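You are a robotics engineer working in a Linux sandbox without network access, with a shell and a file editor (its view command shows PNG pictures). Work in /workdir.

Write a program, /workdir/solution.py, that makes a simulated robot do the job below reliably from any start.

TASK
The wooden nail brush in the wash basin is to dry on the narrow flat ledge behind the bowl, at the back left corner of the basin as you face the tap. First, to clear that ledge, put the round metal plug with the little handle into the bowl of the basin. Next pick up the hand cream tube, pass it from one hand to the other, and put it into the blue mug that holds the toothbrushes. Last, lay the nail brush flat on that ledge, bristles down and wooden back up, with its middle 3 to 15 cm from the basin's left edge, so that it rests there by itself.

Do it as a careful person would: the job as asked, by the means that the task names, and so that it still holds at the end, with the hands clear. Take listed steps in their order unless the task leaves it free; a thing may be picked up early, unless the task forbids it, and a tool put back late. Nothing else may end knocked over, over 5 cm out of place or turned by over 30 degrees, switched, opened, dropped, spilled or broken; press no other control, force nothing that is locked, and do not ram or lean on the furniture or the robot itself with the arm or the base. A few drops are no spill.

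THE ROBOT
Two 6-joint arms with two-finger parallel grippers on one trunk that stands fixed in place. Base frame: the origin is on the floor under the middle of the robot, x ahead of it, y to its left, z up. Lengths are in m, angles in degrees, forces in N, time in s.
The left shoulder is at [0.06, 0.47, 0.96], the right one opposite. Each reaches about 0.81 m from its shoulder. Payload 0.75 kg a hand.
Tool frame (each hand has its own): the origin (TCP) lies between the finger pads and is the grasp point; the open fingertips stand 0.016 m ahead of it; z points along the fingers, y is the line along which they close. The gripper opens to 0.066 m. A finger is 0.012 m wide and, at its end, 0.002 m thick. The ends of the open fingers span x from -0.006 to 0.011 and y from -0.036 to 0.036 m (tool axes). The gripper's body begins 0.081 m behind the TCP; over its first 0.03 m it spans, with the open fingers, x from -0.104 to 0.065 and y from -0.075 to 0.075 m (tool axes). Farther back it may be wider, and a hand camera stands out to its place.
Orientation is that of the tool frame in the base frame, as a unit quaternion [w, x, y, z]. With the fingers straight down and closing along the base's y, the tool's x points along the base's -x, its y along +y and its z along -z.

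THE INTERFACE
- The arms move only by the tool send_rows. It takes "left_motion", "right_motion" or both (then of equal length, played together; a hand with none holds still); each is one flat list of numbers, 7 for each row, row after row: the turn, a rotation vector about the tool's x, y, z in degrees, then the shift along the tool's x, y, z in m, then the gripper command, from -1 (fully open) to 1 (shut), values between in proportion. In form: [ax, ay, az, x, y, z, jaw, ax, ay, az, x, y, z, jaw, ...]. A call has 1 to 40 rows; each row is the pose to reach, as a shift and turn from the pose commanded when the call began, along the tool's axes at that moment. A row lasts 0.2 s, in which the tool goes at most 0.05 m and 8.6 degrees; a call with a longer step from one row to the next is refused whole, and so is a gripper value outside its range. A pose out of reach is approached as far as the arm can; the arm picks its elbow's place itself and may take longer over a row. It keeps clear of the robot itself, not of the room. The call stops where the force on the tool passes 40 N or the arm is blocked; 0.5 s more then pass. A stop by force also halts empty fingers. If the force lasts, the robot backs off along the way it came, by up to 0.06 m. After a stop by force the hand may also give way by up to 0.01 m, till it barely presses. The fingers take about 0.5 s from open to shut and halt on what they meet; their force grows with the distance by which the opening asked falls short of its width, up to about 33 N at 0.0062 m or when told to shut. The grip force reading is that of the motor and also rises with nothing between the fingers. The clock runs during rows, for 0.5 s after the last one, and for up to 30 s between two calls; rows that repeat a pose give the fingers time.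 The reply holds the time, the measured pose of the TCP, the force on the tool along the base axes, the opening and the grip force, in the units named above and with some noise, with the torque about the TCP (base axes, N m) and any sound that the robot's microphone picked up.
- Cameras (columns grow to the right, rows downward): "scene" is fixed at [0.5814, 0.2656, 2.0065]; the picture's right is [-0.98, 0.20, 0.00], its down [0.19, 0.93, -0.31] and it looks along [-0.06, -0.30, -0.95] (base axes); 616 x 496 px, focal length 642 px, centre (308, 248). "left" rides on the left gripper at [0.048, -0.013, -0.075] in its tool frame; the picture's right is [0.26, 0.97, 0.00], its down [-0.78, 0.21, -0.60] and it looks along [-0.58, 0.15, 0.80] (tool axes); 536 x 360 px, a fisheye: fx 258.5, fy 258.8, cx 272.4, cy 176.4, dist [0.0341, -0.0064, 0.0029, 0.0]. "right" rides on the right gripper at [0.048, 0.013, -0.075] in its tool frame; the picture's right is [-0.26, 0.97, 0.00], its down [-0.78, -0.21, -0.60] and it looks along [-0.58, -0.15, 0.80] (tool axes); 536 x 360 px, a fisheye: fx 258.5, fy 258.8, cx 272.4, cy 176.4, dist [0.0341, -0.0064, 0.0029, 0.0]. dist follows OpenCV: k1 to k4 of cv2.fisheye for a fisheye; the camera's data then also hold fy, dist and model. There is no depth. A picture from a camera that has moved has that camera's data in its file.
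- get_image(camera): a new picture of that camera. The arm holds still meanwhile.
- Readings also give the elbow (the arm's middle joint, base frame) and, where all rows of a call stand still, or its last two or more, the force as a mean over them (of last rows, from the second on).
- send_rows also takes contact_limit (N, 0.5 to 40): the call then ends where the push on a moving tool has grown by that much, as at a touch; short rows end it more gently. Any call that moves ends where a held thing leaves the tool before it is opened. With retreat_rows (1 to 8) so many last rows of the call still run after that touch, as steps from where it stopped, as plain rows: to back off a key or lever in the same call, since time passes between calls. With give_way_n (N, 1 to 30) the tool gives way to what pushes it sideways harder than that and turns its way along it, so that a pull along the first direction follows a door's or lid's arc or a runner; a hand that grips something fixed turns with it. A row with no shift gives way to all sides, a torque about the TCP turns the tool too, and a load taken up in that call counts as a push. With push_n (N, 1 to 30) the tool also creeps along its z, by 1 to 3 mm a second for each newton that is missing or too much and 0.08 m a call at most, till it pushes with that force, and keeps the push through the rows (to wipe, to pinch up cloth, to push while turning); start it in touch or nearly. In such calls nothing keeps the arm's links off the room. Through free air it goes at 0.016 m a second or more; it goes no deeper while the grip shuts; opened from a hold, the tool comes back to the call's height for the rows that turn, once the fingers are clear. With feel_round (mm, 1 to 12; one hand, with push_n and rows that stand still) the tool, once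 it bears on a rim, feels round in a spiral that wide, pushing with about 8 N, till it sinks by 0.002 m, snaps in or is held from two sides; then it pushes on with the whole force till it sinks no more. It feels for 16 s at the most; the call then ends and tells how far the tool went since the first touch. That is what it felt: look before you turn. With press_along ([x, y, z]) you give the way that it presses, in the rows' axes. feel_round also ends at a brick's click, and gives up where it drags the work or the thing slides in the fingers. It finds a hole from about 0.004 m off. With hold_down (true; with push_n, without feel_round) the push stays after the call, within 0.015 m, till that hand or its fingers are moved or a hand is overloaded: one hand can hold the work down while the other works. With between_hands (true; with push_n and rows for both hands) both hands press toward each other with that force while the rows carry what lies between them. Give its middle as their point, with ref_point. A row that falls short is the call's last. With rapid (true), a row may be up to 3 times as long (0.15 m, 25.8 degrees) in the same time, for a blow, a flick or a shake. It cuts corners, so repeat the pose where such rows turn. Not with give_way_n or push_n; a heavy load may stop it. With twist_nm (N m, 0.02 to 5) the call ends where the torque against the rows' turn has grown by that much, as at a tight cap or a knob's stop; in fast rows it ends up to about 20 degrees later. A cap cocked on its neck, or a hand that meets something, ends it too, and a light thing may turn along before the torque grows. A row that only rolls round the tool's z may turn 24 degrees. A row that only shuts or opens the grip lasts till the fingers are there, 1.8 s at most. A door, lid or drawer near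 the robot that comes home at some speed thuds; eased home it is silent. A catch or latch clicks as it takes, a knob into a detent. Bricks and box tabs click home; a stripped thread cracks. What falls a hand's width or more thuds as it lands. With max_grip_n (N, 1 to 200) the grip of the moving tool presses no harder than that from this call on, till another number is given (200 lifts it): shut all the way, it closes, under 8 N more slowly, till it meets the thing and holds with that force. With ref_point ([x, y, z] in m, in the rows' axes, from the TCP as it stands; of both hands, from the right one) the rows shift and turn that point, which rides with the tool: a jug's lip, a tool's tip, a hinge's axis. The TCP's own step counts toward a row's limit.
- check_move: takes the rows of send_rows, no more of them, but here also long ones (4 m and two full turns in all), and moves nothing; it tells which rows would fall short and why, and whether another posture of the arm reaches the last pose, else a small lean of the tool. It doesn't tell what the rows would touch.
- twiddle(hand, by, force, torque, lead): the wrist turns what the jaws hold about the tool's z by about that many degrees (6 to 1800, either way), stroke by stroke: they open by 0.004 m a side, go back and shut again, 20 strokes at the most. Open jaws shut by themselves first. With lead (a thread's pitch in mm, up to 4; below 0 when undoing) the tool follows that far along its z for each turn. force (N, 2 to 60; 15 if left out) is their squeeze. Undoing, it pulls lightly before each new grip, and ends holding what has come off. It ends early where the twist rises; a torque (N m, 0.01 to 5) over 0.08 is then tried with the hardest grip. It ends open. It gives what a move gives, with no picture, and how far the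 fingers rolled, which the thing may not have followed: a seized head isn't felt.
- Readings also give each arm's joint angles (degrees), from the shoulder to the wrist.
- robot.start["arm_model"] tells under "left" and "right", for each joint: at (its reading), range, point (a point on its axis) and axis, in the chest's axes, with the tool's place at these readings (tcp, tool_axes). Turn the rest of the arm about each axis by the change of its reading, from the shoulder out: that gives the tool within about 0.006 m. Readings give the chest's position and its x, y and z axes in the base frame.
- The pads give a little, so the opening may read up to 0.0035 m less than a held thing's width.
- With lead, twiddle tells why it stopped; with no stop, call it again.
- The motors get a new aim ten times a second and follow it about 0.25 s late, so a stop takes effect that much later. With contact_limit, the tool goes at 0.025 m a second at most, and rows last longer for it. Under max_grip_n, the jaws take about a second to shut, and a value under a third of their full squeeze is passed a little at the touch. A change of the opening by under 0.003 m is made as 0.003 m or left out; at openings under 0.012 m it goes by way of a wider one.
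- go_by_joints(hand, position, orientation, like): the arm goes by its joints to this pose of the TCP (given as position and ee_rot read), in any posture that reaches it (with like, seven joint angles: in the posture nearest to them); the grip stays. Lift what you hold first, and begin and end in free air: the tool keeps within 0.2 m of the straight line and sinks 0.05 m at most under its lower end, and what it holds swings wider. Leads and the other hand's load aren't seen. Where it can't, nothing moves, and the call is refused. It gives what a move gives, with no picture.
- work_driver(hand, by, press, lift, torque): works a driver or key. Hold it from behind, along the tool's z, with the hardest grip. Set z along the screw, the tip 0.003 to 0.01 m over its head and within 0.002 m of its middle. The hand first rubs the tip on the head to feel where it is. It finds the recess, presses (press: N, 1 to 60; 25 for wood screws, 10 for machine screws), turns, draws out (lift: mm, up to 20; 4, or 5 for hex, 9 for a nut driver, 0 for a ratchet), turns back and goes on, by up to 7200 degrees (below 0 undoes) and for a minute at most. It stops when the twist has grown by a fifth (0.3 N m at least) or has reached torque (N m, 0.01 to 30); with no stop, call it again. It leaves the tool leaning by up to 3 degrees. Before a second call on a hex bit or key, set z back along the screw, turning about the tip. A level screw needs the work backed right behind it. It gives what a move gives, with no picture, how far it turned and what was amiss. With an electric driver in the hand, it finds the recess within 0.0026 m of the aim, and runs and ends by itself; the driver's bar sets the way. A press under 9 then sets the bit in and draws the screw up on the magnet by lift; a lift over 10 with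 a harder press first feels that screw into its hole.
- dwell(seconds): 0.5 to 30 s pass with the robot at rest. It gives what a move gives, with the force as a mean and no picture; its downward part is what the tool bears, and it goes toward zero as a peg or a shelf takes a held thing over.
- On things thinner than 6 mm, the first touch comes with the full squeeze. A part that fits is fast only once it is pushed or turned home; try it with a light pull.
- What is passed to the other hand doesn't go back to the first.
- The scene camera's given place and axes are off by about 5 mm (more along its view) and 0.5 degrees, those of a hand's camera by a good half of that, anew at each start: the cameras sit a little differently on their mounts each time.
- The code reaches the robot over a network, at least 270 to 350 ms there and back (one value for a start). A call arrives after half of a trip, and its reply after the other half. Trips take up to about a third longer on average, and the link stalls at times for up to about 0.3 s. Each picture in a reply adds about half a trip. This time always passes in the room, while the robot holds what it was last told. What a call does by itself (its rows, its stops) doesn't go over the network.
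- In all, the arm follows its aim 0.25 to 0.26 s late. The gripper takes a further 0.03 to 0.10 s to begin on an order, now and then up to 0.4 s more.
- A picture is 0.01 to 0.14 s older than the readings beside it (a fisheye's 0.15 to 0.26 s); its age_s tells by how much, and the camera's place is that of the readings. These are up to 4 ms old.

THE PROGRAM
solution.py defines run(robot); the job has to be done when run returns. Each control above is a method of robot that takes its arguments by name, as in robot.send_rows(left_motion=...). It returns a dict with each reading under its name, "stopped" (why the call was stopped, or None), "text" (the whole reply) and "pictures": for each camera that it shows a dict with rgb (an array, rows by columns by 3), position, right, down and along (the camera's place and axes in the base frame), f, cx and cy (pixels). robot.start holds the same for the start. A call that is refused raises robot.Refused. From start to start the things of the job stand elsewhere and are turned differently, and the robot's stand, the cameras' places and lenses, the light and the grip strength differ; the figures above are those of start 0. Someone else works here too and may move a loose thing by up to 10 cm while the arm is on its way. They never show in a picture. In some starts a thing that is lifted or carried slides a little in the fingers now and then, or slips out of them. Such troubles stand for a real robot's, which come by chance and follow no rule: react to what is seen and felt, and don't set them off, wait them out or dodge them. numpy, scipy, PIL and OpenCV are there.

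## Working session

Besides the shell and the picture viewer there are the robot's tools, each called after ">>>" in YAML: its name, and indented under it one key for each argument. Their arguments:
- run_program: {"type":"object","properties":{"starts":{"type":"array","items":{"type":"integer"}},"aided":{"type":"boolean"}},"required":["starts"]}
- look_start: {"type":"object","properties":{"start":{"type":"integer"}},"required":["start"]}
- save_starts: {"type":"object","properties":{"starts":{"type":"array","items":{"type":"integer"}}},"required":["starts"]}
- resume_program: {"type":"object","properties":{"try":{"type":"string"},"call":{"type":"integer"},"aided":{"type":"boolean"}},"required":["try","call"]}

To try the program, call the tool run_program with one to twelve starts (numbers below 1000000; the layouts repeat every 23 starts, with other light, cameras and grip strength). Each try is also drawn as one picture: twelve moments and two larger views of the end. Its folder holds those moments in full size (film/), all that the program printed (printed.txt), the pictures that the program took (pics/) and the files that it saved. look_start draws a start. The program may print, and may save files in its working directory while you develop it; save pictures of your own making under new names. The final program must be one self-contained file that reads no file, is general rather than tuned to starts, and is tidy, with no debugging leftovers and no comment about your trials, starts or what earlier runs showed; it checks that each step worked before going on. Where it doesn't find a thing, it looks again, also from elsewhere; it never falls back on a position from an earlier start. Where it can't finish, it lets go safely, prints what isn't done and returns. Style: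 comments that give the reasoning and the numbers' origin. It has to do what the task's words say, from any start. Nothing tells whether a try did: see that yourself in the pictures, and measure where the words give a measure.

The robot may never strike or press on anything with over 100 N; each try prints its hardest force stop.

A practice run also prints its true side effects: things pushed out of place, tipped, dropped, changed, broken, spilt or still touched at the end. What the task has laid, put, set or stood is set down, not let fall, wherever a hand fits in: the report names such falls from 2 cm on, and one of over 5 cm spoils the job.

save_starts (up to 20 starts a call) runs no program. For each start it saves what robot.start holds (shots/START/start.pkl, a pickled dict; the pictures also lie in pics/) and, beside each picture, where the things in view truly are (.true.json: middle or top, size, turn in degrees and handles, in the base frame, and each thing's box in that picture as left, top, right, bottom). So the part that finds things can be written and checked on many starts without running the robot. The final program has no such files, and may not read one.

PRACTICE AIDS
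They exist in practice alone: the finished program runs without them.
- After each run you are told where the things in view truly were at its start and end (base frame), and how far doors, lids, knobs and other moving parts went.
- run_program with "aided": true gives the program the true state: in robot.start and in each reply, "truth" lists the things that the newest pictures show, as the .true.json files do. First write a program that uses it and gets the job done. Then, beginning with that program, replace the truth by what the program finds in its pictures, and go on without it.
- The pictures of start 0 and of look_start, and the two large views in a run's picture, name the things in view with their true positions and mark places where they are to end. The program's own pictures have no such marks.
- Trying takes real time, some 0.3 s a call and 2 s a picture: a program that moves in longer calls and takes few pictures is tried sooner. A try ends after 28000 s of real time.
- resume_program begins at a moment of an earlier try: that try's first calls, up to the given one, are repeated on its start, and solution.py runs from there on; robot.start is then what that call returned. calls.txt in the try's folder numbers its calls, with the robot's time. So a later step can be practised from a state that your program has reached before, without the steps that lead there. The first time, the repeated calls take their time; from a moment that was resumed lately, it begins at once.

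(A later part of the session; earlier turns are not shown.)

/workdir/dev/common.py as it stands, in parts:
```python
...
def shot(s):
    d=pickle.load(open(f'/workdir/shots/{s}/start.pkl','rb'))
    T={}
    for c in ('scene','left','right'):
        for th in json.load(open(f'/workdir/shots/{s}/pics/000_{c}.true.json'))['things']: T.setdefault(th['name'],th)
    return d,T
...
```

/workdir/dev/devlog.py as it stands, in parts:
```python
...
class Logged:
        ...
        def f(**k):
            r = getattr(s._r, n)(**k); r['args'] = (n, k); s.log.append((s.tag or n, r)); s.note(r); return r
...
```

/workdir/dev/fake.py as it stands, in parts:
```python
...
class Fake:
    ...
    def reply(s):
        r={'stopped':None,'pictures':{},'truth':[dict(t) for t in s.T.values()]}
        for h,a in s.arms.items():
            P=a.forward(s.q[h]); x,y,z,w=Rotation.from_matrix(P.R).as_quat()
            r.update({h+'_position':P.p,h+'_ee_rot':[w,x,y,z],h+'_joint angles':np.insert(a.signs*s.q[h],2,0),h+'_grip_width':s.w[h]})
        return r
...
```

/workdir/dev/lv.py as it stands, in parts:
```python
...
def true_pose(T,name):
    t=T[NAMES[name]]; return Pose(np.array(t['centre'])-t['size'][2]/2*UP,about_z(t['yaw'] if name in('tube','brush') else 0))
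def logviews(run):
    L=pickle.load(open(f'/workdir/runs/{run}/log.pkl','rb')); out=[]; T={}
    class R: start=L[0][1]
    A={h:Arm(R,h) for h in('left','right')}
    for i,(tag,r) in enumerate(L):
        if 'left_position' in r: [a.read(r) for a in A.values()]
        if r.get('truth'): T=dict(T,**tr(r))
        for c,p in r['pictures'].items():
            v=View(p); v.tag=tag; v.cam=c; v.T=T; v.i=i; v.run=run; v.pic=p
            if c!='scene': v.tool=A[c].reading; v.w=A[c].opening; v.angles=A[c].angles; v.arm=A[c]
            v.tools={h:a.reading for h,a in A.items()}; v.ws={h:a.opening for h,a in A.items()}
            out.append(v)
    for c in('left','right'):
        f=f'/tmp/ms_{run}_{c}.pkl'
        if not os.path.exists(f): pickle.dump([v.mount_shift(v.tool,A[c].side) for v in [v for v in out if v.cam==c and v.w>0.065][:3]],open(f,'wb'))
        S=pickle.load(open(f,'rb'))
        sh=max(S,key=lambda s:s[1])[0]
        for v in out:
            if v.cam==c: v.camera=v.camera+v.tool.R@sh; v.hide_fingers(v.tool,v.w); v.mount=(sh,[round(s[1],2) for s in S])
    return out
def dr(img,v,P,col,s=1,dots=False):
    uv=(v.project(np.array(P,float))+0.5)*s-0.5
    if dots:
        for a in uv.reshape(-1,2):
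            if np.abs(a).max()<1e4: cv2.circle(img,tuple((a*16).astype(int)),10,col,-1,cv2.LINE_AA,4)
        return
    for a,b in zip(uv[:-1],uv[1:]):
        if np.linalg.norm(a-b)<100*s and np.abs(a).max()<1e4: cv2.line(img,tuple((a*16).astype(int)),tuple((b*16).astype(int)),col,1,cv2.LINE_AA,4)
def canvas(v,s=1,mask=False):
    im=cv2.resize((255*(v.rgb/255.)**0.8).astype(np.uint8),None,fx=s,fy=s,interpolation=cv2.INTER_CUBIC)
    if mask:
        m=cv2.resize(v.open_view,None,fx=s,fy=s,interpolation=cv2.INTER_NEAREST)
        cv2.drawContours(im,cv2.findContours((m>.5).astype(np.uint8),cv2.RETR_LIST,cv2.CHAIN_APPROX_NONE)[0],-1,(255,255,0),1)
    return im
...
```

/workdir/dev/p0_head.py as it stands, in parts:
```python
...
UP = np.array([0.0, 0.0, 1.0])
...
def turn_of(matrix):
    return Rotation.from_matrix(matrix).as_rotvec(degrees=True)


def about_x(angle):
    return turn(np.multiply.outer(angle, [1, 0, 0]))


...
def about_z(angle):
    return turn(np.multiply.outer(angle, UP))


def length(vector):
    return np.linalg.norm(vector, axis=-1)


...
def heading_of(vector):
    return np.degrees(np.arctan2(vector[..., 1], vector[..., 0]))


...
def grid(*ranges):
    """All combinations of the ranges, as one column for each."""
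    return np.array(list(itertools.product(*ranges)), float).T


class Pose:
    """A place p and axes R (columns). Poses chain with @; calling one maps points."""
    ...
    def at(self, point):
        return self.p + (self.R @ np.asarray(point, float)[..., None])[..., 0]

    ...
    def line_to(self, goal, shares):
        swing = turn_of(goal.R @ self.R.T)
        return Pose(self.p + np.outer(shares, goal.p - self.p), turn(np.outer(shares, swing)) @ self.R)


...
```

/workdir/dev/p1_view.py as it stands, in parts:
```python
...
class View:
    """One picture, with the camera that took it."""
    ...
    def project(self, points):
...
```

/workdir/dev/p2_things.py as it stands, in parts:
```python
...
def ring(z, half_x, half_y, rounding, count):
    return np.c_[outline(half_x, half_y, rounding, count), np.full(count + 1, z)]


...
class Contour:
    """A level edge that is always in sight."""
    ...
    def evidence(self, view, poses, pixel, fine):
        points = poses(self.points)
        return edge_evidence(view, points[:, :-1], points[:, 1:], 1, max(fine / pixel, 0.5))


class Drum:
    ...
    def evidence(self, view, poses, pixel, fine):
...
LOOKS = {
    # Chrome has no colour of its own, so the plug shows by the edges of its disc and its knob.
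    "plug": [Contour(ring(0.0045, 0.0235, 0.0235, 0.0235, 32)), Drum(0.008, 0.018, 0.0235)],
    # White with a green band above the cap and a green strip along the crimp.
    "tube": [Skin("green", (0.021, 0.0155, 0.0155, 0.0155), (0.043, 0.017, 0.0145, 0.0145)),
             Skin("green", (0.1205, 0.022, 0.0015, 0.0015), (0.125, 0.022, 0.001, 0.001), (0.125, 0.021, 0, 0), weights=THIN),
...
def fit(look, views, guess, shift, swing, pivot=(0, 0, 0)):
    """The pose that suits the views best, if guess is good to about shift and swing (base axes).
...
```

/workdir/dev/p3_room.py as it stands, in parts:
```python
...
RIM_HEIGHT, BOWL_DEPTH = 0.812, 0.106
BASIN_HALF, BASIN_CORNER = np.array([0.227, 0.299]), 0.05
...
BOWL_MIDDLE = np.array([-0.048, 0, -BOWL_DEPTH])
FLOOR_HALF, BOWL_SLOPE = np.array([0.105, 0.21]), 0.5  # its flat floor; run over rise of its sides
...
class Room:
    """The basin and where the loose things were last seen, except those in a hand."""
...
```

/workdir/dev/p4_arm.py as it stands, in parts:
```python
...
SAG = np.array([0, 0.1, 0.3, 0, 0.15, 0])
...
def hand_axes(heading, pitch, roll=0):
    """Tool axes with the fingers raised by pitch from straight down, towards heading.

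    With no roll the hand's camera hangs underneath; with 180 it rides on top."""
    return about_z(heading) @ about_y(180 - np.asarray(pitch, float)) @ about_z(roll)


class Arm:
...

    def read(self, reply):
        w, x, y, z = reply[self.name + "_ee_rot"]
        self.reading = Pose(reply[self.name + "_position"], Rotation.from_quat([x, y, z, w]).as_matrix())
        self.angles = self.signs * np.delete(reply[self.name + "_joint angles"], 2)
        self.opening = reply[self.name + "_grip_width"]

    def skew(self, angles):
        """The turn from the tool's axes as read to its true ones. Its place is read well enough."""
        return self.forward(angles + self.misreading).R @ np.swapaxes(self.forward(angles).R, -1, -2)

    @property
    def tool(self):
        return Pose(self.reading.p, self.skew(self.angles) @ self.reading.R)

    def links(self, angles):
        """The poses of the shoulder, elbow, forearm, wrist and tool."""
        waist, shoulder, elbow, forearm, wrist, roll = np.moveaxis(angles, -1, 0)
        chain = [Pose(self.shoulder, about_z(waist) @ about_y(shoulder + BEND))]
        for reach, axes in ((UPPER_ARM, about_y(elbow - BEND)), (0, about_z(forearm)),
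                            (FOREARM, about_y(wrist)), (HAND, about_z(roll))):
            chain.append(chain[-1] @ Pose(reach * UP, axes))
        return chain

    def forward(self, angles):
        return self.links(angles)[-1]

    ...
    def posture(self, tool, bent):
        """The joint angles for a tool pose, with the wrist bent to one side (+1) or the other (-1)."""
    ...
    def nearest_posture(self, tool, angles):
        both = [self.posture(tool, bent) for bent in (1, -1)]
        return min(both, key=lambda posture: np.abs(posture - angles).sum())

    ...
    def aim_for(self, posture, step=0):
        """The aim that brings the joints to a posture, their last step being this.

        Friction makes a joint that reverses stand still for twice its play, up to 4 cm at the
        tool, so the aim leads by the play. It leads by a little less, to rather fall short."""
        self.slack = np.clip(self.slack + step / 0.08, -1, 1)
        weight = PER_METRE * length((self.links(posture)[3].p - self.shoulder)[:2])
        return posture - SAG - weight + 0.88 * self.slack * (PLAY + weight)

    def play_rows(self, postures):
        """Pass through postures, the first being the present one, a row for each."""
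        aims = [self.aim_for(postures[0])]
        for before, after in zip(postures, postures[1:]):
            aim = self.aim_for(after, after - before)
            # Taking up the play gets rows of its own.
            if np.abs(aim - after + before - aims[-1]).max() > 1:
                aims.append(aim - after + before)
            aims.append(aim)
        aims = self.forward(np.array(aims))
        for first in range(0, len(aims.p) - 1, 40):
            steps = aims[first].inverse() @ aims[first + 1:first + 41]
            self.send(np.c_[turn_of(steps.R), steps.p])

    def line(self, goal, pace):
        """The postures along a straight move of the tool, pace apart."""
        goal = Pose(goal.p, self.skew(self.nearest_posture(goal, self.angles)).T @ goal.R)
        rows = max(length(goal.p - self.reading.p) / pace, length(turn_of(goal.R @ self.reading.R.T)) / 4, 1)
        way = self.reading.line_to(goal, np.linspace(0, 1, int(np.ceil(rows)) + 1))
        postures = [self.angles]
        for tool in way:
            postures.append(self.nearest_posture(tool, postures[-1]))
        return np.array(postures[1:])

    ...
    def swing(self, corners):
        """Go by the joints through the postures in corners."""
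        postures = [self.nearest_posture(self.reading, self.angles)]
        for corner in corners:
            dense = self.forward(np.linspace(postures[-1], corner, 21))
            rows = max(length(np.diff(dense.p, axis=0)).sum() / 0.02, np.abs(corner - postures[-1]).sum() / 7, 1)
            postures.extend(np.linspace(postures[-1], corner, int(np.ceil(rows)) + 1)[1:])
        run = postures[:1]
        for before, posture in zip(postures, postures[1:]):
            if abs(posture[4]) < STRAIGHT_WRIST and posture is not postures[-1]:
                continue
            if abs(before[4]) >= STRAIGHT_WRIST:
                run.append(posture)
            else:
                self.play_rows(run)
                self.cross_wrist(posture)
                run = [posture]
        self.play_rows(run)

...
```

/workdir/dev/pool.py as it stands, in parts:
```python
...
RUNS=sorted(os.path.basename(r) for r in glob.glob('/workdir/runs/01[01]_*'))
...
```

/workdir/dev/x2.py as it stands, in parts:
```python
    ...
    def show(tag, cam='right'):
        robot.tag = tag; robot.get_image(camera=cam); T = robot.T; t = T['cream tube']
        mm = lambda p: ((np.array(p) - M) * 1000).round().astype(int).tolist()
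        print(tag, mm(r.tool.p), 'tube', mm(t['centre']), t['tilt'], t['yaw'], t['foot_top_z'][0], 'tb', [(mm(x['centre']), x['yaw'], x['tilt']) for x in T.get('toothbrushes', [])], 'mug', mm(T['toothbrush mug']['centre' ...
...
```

View /tmp/a.png

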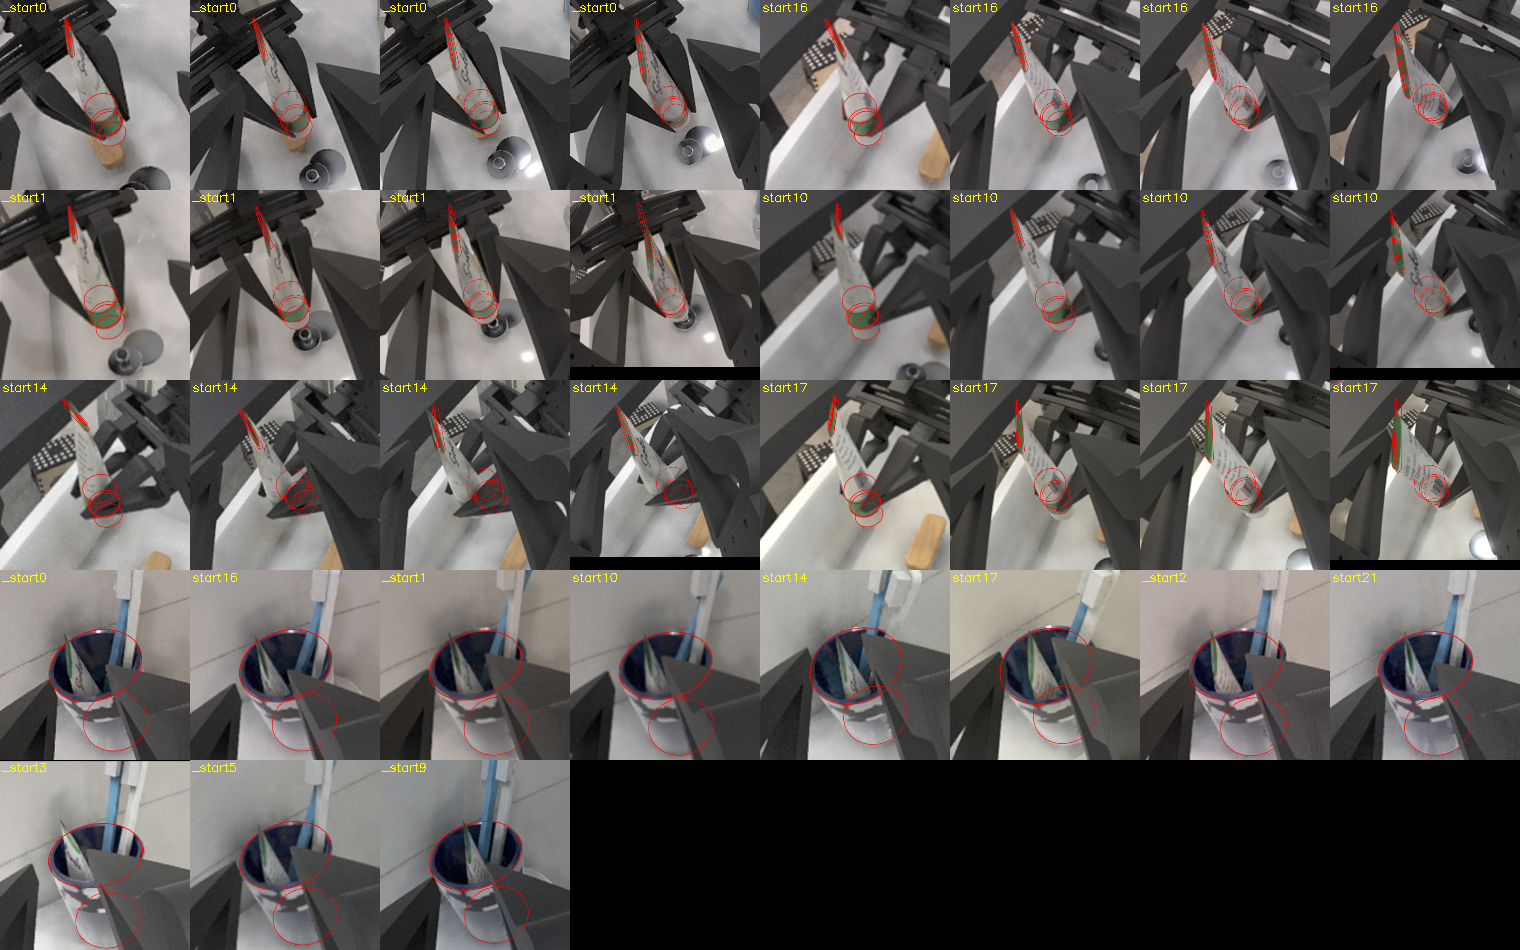

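```bash
cd /workdir/dev; cat > t20.py <<'E'
from pool import *
V=logviews('011_start3'); arms={v.cam:v.arm for v in V if v.cam!='scene'}
out={}
for cam,names in(('left',('brush','tube','plug')),('right',('tube','mug'))):
    arm=arms[cam]; X=[];Y=[];N=[]
    for n in names:
        R=pickle.load(open(f'/tmp/res_{n}_{cam}.pkl','rb'))
        for run in RUNS:
            r=[x for x in R if x[0]==run]
            if not r or (run in('011_start14','011_start17') and n=='mug'): continue
            e=np.median([x[5] for x in r[:3]],0); x=r[min(1,len(r)-1)]; q,b,Rt=x[3],x[4],x[7]
            J=np.array([arm.forward(q+np.eye(6)[k]*1.0).p-arm.forward(q).p for k in range(6)])*1000
            X.append(np.c_[np.array([J[i]*b[j] for i in range(3) for j in(3,4)]).T,Rt*(n=='plug')]); Y.append(-e*1000-b[3:]@J[3:]); N.append((n,-e*1000))
    X=np.vstack(X);Y=np.concatenate(Y); c=np.linalg.lstsq(X,Y,rcond=None)[0]; res=(Y-X@c).reshape(-1,3); print(cam,c[:6].reshape(3,2).round(3),c[6:].round(1))
    for n in names:
        k=[m[0]==n for m in N]; print('  ',n,'before',np.array([m[1] for m in N])[k].std(0).round(1),'after',res[k].mean(0).round(1),res[k].std(0).round(1))
    for p,pitch in(((.5,.0,.82),0),((.55,.1,.85),0),((.5,0,.9),0),((.5,0,.75),0)):
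        P=Pose(p,hand_axes(0,pitch)); q=arm.posture(P,1); J=np.array([arm.forward(q+np.eye(6)[k]*.1).p-arm.forward(q).p for k in range(6)]); print(p,(-np.linalg.solve(J[:3].T,J[3:5].T)).round(2).ravel())
E
python t20.py
```

```text
left [[-0.335  0.166]
 [ 0.052  0.395]
 [-0.074 -0.696]] [-1.6 -1.1  4.1]
   brush before [5.7 2.9 3.9] after [ 0.2 -0.7  0.5] [0.8 1.5 1. ]
   tube before [4.9 8.  3.4] after [ 0.2 -0.1 -0.7] [2.7 1.7 1.5]
   plug before [3.1 6.  3. ] after [ 0.4 -0.3  0.4] [2.7 2.1 1.9]
(0.5, 0.0, 0.82) [-0.33 -0.   -0.    0.98  0.   -1.98]
(0.55, 0.1, 0.85) [-0.33  0.   -0.    0.98  0.   -1.98]
(0.5, 0, 0.9) [-0.33 -0.   -0.    0.98  0.   -1.98]
(0.5, 0, 0.75) [-0.33  0.   -0.    0.98  0.   -1.98]
right [[-0.165 -0.1  ]
 [ 0.026  0.525]
 [ 0.137 -0.647]] [0. 0. 0.]
   tube before [2.3 2.6 2.7] after [-0.9  0.  -2. ] [1.9 2.7 3.1]
   mug before [5.4 8.1 3.8] after [ 0.6 -0.2  1.9] [3.4 2.7 4.2]
(0.5, 0.0, 0.82) [-0.33  0.   -0.    0.98  0.   -1.98]
(0.55, 0.1, 0.85) [-0.33 -0.   -0.    0.98  0.   -1.98]
(0.5, 0, 0.9) [-0.33  0.   -0.    0.98  0.   -1.98]
(0.5, 0, 0.75) [-0.33 -0.   -0.    0.98  0.   -1.98]
```

```bash
cd /workdir/dev; cp p4_arm.py old/p4_arm_ctx2.py; python - <<'E'
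s=open('p4_arm.py').read()
old=s[s.index('    def read(self, reply):'):s.index('    def links(self')]
new='''    def read(self, reply):
        w, x, y, z = reply[self.name + "_ee_rot"]
        tool = Pose(reply[self.name + "_position"], Rotation.from_quat([x, y, z, w]).as_matrix())
        # The tool's pose is given more finely than the angles are.
        self.reading = self.nearest_posture(tool, self.signs * np.delete(reply[self.name + "_joint angles"], 2))
        self.opening = reply[self.name + "_grip_width"]

    @property
    def angles(self):
        return self.reading + self.misreading

    @property
    def tool(self):
        return self.forward(self.angles)

'''
s=s.replace(old,new)
s=s.replace("        aims = self.forward(np.array(aims))\n","        aims = self.forward(np.array(aims))\n")
s=s.replace("        return posture - SAG - weight + 0.88","        return posture - self.misreading - SAG - weight + 0.88")
old=s[s.index('        goal = Pose(goal.p, self.skew'):s.index('        postures = [self.angles]\n        for tool in way')]
new='''        rows = max(length(goal.p - self.tool.p) / pace, length(turn_of(goal.R @ self.tool.R.T)) / 4, 1)
        way = self.tool.line_to(goal, np.linspace(0, 1, int(np.ceil(rows)) + 1))
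'''
s=s.replace(old,new)
s=s.replace("postures = [self.nearest_posture(self.reading, self.angles)]","postures = [self.angles]")
open('p4_arm.py','w').write(s)

s=open('p2_things.py').read()
s+='''

# How a thing can lie, the way it belongs first: its pose over the point of the surface that is
# beneath its mark, the mark being the middle of what shows it best.
MARKS = {"plug": 0.0045, "tube": 0.032, "brush": 0.024, "mug": 0.105, "soap": 0.06}


def resting(name, height, tilt):
    return Pose(height * UP, about_x(tilt)) @ Pose(-MARKS[name] * UP)


RESTS = {name: [Pose()] for name in MARKS}
RESTS["plug"] += [resting("plug", 0.0185, 129)]  # on the edges of its disc and its knob
RESTS["tube"] += [resting("tube", 0.0155, 98)]  # on its shoulder and its crimp
RESTS["brush"] += [resting("brush", 0.018, 90), resting("brush", 0.01, 180)]
# The share of a look that is borne out lies well above these for the thing, and below for others.
CONVINCING = {"plug": 0.33, "tube": 0.35, "brush": 0.55, "mug": 0.25, "soap": 0.25}


def locate(name, views, spots, rests):
    """Search the views for a thing that lies on one of the spots; None if it does not show."""
    look, mark = LOOKS[name], MARKS[name] * UP
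    found = []
    for rest in rests:
        upright = rest.z[2] > 0.99
        near = spots
        if isinstance(look[0], Skin):
            votes = sum(view.read(look[0].colour, view.project(spots + rest.at(mark))[None], 1.5)[0, :, 0] for view in views)
            near = spots[np.argsort(-votes)[:200]]
        headings = [0] if upright and name in ("plug", "mug", "soap") else range(0, 180 if upright else 360, 15)
        rough = [Pose(near, about_z(heading)) @ rest for heading in headings]
        values = np.array([evidence(look, views, poses, 0.003)[0] for poses in rough])
        for _ in range(3):
            row, column = np.unravel_index(np.argmax(values), values.shape)
            values[:, length(near - near[column]) < 0.015] = -np.inf
            # What has fallen over may lean on the bowl's side.
            lean = 1.5 if upright else 6
            found.append(fit(look, views, rough[row][column], (0.008, 0.008, 0.004), (lean, lean, 15), mark))
    return found
'''
open('p2_things.py','w').write(s)
s=open('p3_room.py').read()
s+='''
    def spots(self):
        """Points 5 mm apart on all that a thing can lie on: the basin's top and the bowl's floor."""
        x, y = grid(*(np.arange(-half, half, 0.005) for half in BASIN_HALF))
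        out = (np.abs(np.c_[x, y] - BOWL_MIDDLE[:2]) - FLOOR_HALF).max(-1)
        return self.basin(np.vstack([np.c_[x, y, 0 * x][out > 0.045], np.c_[x, y, 0 * x - BOWL_DEPTH][out < 0.02]]))
'''
open('p3_room.py','w').write(s)
s=open('lv.py').read().replace("v.tool=A[c].reading;","v.tool=A[c].tool;").replace("h:a.reading for","h:a.tool for"); open('lv.py','w').write(s)
E
cat > t21.py <<'E'
from lv import *
BASIN=[Contour(ring(-0.003,*BASIN_HALF,BASIN_CORNER,240))]
def find_basin(v):
    x,y,yaw=grid(np.arange(0.42,0.61,0.005),np.arange(-0.25,0.3,0.005),(0,))
    poses=Pose(np.c_[x,y,0*x+RIM_HEIGHT],about_z(yaw)); val=evidence(BASIN,[v],poses,0.004)[0]; k=np.argmax(val); far=length(poses.p-poses.p[k])>0.03
    return fit(BASIN,[v],poses[k],(.01,.01,.001),(.01,.01,1.5)),val[far].max()/val[k]
ims=[]
for s in range(int(sys.argv[1]),int(sys.argv[2])):
    d,T=shot(s); v=View(d['pictures']['scene']); t=time.time(); (B,q),sec=find_basin(v); by=T['wash basin']['top'][1]; e=B.p-[.515,by,.812]; room=Room(B); spots=room.spots()
    line='%2d basin %3.0f %3.0f yaw %4.1f q%.2f 2nd %.2f'%(s,*e[:2]*1000,heading_of(B.x),q,sec); im=canvas(v); dr(im,v,B(BASIN[0].points),(255,0,0))
    for n in('plug','brush','mug','soap'):
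        F=locate(n,[v],spots,RESTS[n][:1]); F.sort(key=lambda f:-f[1]); P,q=F[0]; TP=true_pose(T,n) if n!='soap' else Pose([.688,by+.088,.812])
        line+=' | %s %3.0f %3.0f %3.0f q%.2f/%.2f'%(n[0],*((P.p-TP.p-e)*1000),q,max([f[1] for f in F if length(f[0].p-P.p)>.015]+[0]))
    print(line,'%.1fs'%(time.time()-t)); ims.append(cv2.resize(im,None,fx=.6,fy=.6,interpolation=cv2.INTER_AREA))
sheet(ims[:12],4,f'/tmp/a{sys.argv[1]}.png')
E
export OMP_NUM_THREADS=1 OPENBLAS_NUM_THREADS=1; (python t21.py 0 20 > /tmp/o1 & python t21.py 20 40 > /tmp/o2; wait); cat /tmp/o1 /tmp/o2
```

```text
 0 basin   9  -0 yaw -0.2 q1.09 2nd 0.78 | p  -0  -1  -0 q0.60/0.39 | b  -0  -1  -0 q0.70/0.00 | m  -1  -4  -3 q0.60/0.00 | s   1  -1  -1 q-0.06/0.00 5.4s
 1 basin -10   0 yaw  0.2 q0.92 2nd 0.79 | p  -1  -2   3 q0.66/0.34 | b  -2  -0  -0 q0.68/0.00 | m   1  -2  -0 q0.60/0.00 | s  10 -313  -0 q0.01/0.01 5.3s
 2 basin  -5  -7 yaw  0.0 q1.10 2nd 0.65 | p  -0  -1   0 q0.60/0.38 | b  -1  -2  -1 q0.67/0.00 | m   0  -3  -3 q0.53/0.00 | s   1   1  -0 q-0.06/0.00 5.6s
 3 basin  -2  -2 yaw -0.1 q0.81 2nd 0.83 | p  -0   0   2 q0.76/0.35 | b   1  -1  -0 q0.70/0.00 | m   5  -3  -5 q0.54/0.00 | s   2  -0  -1 q-0.01/0.00 5.4s
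 4 basin   3   2 yaw -0.1 q1.02 2nd 0.73 | p   1  -0  -0 q0.69/0.37 | b  -1  -2  -1 q0.70/0.00 | m   0  -4  -4 q0.54/0.00 | s   1  -2  -1 q-0.00/0.00 5.3s
 5 basin  -6  18 yaw -0.5 q1.08 2nd 0.70 | p   3  -2   1 q0.52/0.35 | b   0   0  -0 q0.57/0.00 | m  -2  -5  -5 q0.52/0.00 | s   1  -1  -0 q-0.08/0.00 5.2s
 6 basin  -5   1 yaw -0.9 q0.91 2nd 0.73 | p   5  -2  -1 q0.63/0.35 | b   1  -0  -0 q0.72/0.00 | m  -3  -7  -2 q0.51/0.00 | s   2  -2  -1 q0.00/0.00 5.5s
 7 basin   4  -9 yaw -0.0 q0.85 2nd 0.77 | p  -3   0   2 q0.71/0.34 | b  -1  -0  -0 q0.71/0.00 | m   1  -1  -4 q0.55/0.00 | s  -2   1  -1 q-0.04/0.00 5.5s
 8 basin   9 -12 yaw -0.4 q1.07 2nd 0.74 | p   1  -2   2 q0.62/0.33 | b   0  -0  -0 q0.70/0.00 | m  -1  -3  -2 q0.55/0.00 | s  -0  -1  -0 q0.02/0.00 6.8s
 9 basin -18  -9 yaw -0.4 q1.02 2nd 0.80 | p   0  -1  -0 q0.71/0.37 | b  -0  -1  -0 q0.68/0.00 | m  -1  -5  -4 q0.53/0.00 | s   1   6  -1 q-0.04/0.00 5.6s
10 basin  -8   2 yaw -0.4 q0.95 2nd 0.71 | p   1  -3   1 q0.66/0.36 | b  -0   1  -0 q0.63/0.00 | m  -0  -1  -2 q0.47/0.00 | s   5 -310  -0 q0.08/0.00 5.9s
11 basin   0  12 yaw  0.1 q1.07 2nd 0.64 | p  -1  -1   2 q0.70/0.36 | b  -1   1  -1 q0.68/0.00 | m  -0   0  -2 q0.53/0.00 | s  10 -302  -0 q0.16/0.00 7.4s
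12 basin  -2  -7 yaw -0.5 q1.00 2nd 0.67 | p   1  -3   1 q0.71/0.33 | b   0   0  -0 q0.68/0.00 | m  -1  -4  -4 q0.58/0.00 | s   7 -329  -1 q-0.02/0.00 5.3s
13 basin  18  -1 yaw -0.5 q0.91 2nd 0.64 | p  -0  -3   1 q0.75/0.29 | b   1   0  -0 q0.69/0.00 | m  -2  -3  -3 q0.56/0.00 | s   7 -320  -0 q0.08/0.00 5.7s
14 basin  -1 -12 yaw  0.1 q0.91 2nd 0.73 | p  -0   1  -1 q0.62/0.34 | b  -1  -1  -0 q0.71/0.00 | m   1  -3  -4 q0.55/0.00 | s  -0   2  -1 q-0.03/0.00 5.6s
15 basin  -5   2 yaw  0.3 q0.98 2nd 0.65 | p  -3  -1  -1 q0.70/0.40 | b  -2  -1  -0 q0.70/0.00 | m   2  -3  -5 q0.54/0.00 | s   1   2  -1 q-0.06/0.00 5.7s
16 basin  -1 -11 yaw  0.1 q0.92 2nd 0.56 | p  -1  -0   2 q0.70/0.31 | b  -1   2  -1 q0.70/0.00 | m   2   2   2 q0.58/0.00 | s   9 -301  -0 q0.07/0.00 5.0s
17 basin  12  -8 yaw -0.3 q0.84 2nd 0.63 | p  -1  -0   3 q0.76/0.35 | b   1  -2  -1 q0.68/0.00 | m   2  -5  -3 q0.52/0.00 | s   1  -0  -1 q0.08/0.00 5.9s
18 basin   3   9 yaw -0.4 q1.00 2nd 0.69 | p   1  -4  -0 q0.70/0.35 | b   0  -0  -0 q0.67/0.00 | m  -1  -6  -7 q0.49/0.00 | s   1  -3  -1 q0.02/0.00 5.3s
19 basin   4  -3 yaw  0.2 q0.79 2nd 0.78 | p  -2  -1   2 q0.66/0.28 | b   0  -0  -0 q0.66/0.00 | m   4  -1  -5 q0.52/0.00 | s   1  -0  -1 q0.03/0.00 5.5s
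20 basin   5  -3 yaw  0.4 q0.70 2nd 0.77 | p  -7  -1   1 q0.58/0.29 | b  -3   2  -1 q0.67/0.00 | m   0   6  -5 q0.59/0.00 | s   9 -296  -0 q0.17/0.00 5.5s
21 basin  -5  -7 yaw  0.2 q1.00 2nd 0.71 | p  -2   1   2 q0.59/0.33 | b  -1  -1  -0 q0.68/0.00 | m   2  -3  -4 q0.59/0.00 | s   5 -327  -1 q-0.01/0.00 5.2s
22 basin -12  -2 yaw -0.1 q1.12 2nd 0.65 | p   0  -1  -0 q0.75/0.36 | b  -0  -1  -0 q0.68/0.00 | m   0  -4  -4 q0.43/0.00 | s   2  -1  -0 q-0.05/0.00 5.7s
23 basin   4  -2 yaw -0.2 q0.86 2nd 0.84 | p  -0  -1   1 q0.72/0.32 | b   1  -1  -0 q0.65/0.00 | m   3  -2  -3 q0.50/0.00 | s   1  -0  -1 q0.09/0.00 5.7s
24 basin  -0  -2 yaw  0.1 q0.89 2nd 0.64 | p  -2   1   1 q0.59/0.28 | b  -1  -0   0 q0.69/0.00 | m   2  -1  -3 q0.55/0.00 | s   9 -319  -0 q0.00/0.00 5.3s
25 basin  -5   1 yaw  0.4 q0.89 2nd 0.76 | p  -2   0   1 q0.64/0.33 | b  -0  -1  -0 q0.70/0.00 | m   2  -1  -2 q0.52/0.00 | s  -1   1  -1 q0.02/0.00 5.4s
26 basin   2  -2 yaw  0.2 q0.92 2nd 0.73 | p   1  -0  -1 q0.64/0.34 | b  -1  -1  -0 q0.68/0.00 | m   1  -2  -5 q0.52/0.00 | s  24 -343  -1 q-0.11/0.00 5.8s
27 basin  -3   0 yaw -0.4 q0.84 2nd 0.76 | p   1  -2   1 q0.77/0.30 | b   1  -1  -0 q0.66/0.00 | m   1  -3  -4 q0.53/0.00 | s   0  -2  -0 q0.00/0.00 5.6s
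28 basin   2   7 yaw  0.1 q1.08 2nd 0.76 | p  -1   0   1 q0.51/0.34 | b  -1  -1  -0 q0.57/0.00 | m   1  -2  -3 q0.54/0.00 | s  -0   2  -0 q-0.05/0.00 6.0s
29 basin  -2   5 yaw -0.0 q0.83 2nd 0.75 | p  -1  -0   2 q0.72/0.30 | b   1   0  -0 q0.69/0.00 | m   3  -1  -3 q0.50/0.00 | s   1  -0  -1 q0.14/0.00 5.8s
30 basin  -3 -11 yaw  0.1 q0.86 2nd 0.68 | p  -1  -2   0 q0.74/0.34 | b  -1  -4   0 q0.69/0.00 | m   3 -10  -4 q0.47/0.00 | s   1   2  -1 q0.13/0.00 5.5s
31 basin  -3   8 yaw -0.1 q0.92 2nd 0.63 | p  -1  -1   1 q0.63/0.29 | b  -1  -0  -0 q0.68/0.00 | m   5  -3  -6 q0.58/0.00 | s   0  -1  -1 q0.21/0.00 6.8s
32 basin  -8  -7 yaw -0.5 q0.82 2nd 0.68 | p   1  -3   1 q0.72/0.32 | b   1   2  -1 q0.62/0.00 | m   0  -3  -3 q0.54/0.00 | s  12 -318  -1 q0.02/0.00 5.4s
33 basin  -3   3 yaw  0.4 q0.81 2nd 0.74 | p  -2   0   2 q0.68/0.33 | b  -0   0  -0 q0.66/0.00 | m   5  -1  -2 q0.54/0.00 | s  13 -312  -0 q0.04/0.00 5.6s
34 basin   6  -3 yaw -0.1 q0.86 2nd 0.61 | p  -4  -2   1 q0.71/0.31 | b  -2  -0  -0 q0.71/0.00 | m  -1   1  -1 q0.60/0.00 | s   8 -304  -0 q0.19/0.00 5.7s
35 basin -10   1 yaw -0.5 q0.88 2nd 0.74 | p   2  -1   1 q0.56/0.30 | b   0   0   0 q0.65/0.00 | m   2  -4  -4 q0.52/0.00 | s   0  -1   0 q0.18/0.00 5.3s
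36 basin  -3  -8 yaw -0.3 q0.84 2nd 0.75 | p  -1  -1   1 q0.63/0.33 | b  -0  -2  -1 q0.70/0.00 | m   0  -7  -5 q0.56/0.00 | s   1   0  -1 q0.11/0.00 5.4s
37 basin  -1 -11 yaw  0.2 q0.90 2nd 0.66 | p   0  -0   0 q0.57/0.32 | b  -0  -0  -0 q0.54/0.00 | m   1  -2  -2 q0.49/0.00 | s   6 -310  -0 q0.09/0.00 5.2s
38 basin  10  -4 yaw  0.7 q0.97 2nd 0.74 | p  -5   2   0 q0.50/0.34 | b  -1  -1  -0 q0.62/0.00 | m   3  -1  -3 q0.47/0.00 | s  -2   4  -0 q-0.05/0.00 5.2s
39 basin   3  -4 yaw  0.4 q1.08 2nd 0.71 | p  -3  -0   0 q0.72/0.36 | b  -1  -0  -1 q0.62/0.00 | m   1   0  -3 q0.54/0.00 | s  15 -307  -0 q0.10/0.00 5.7s
```

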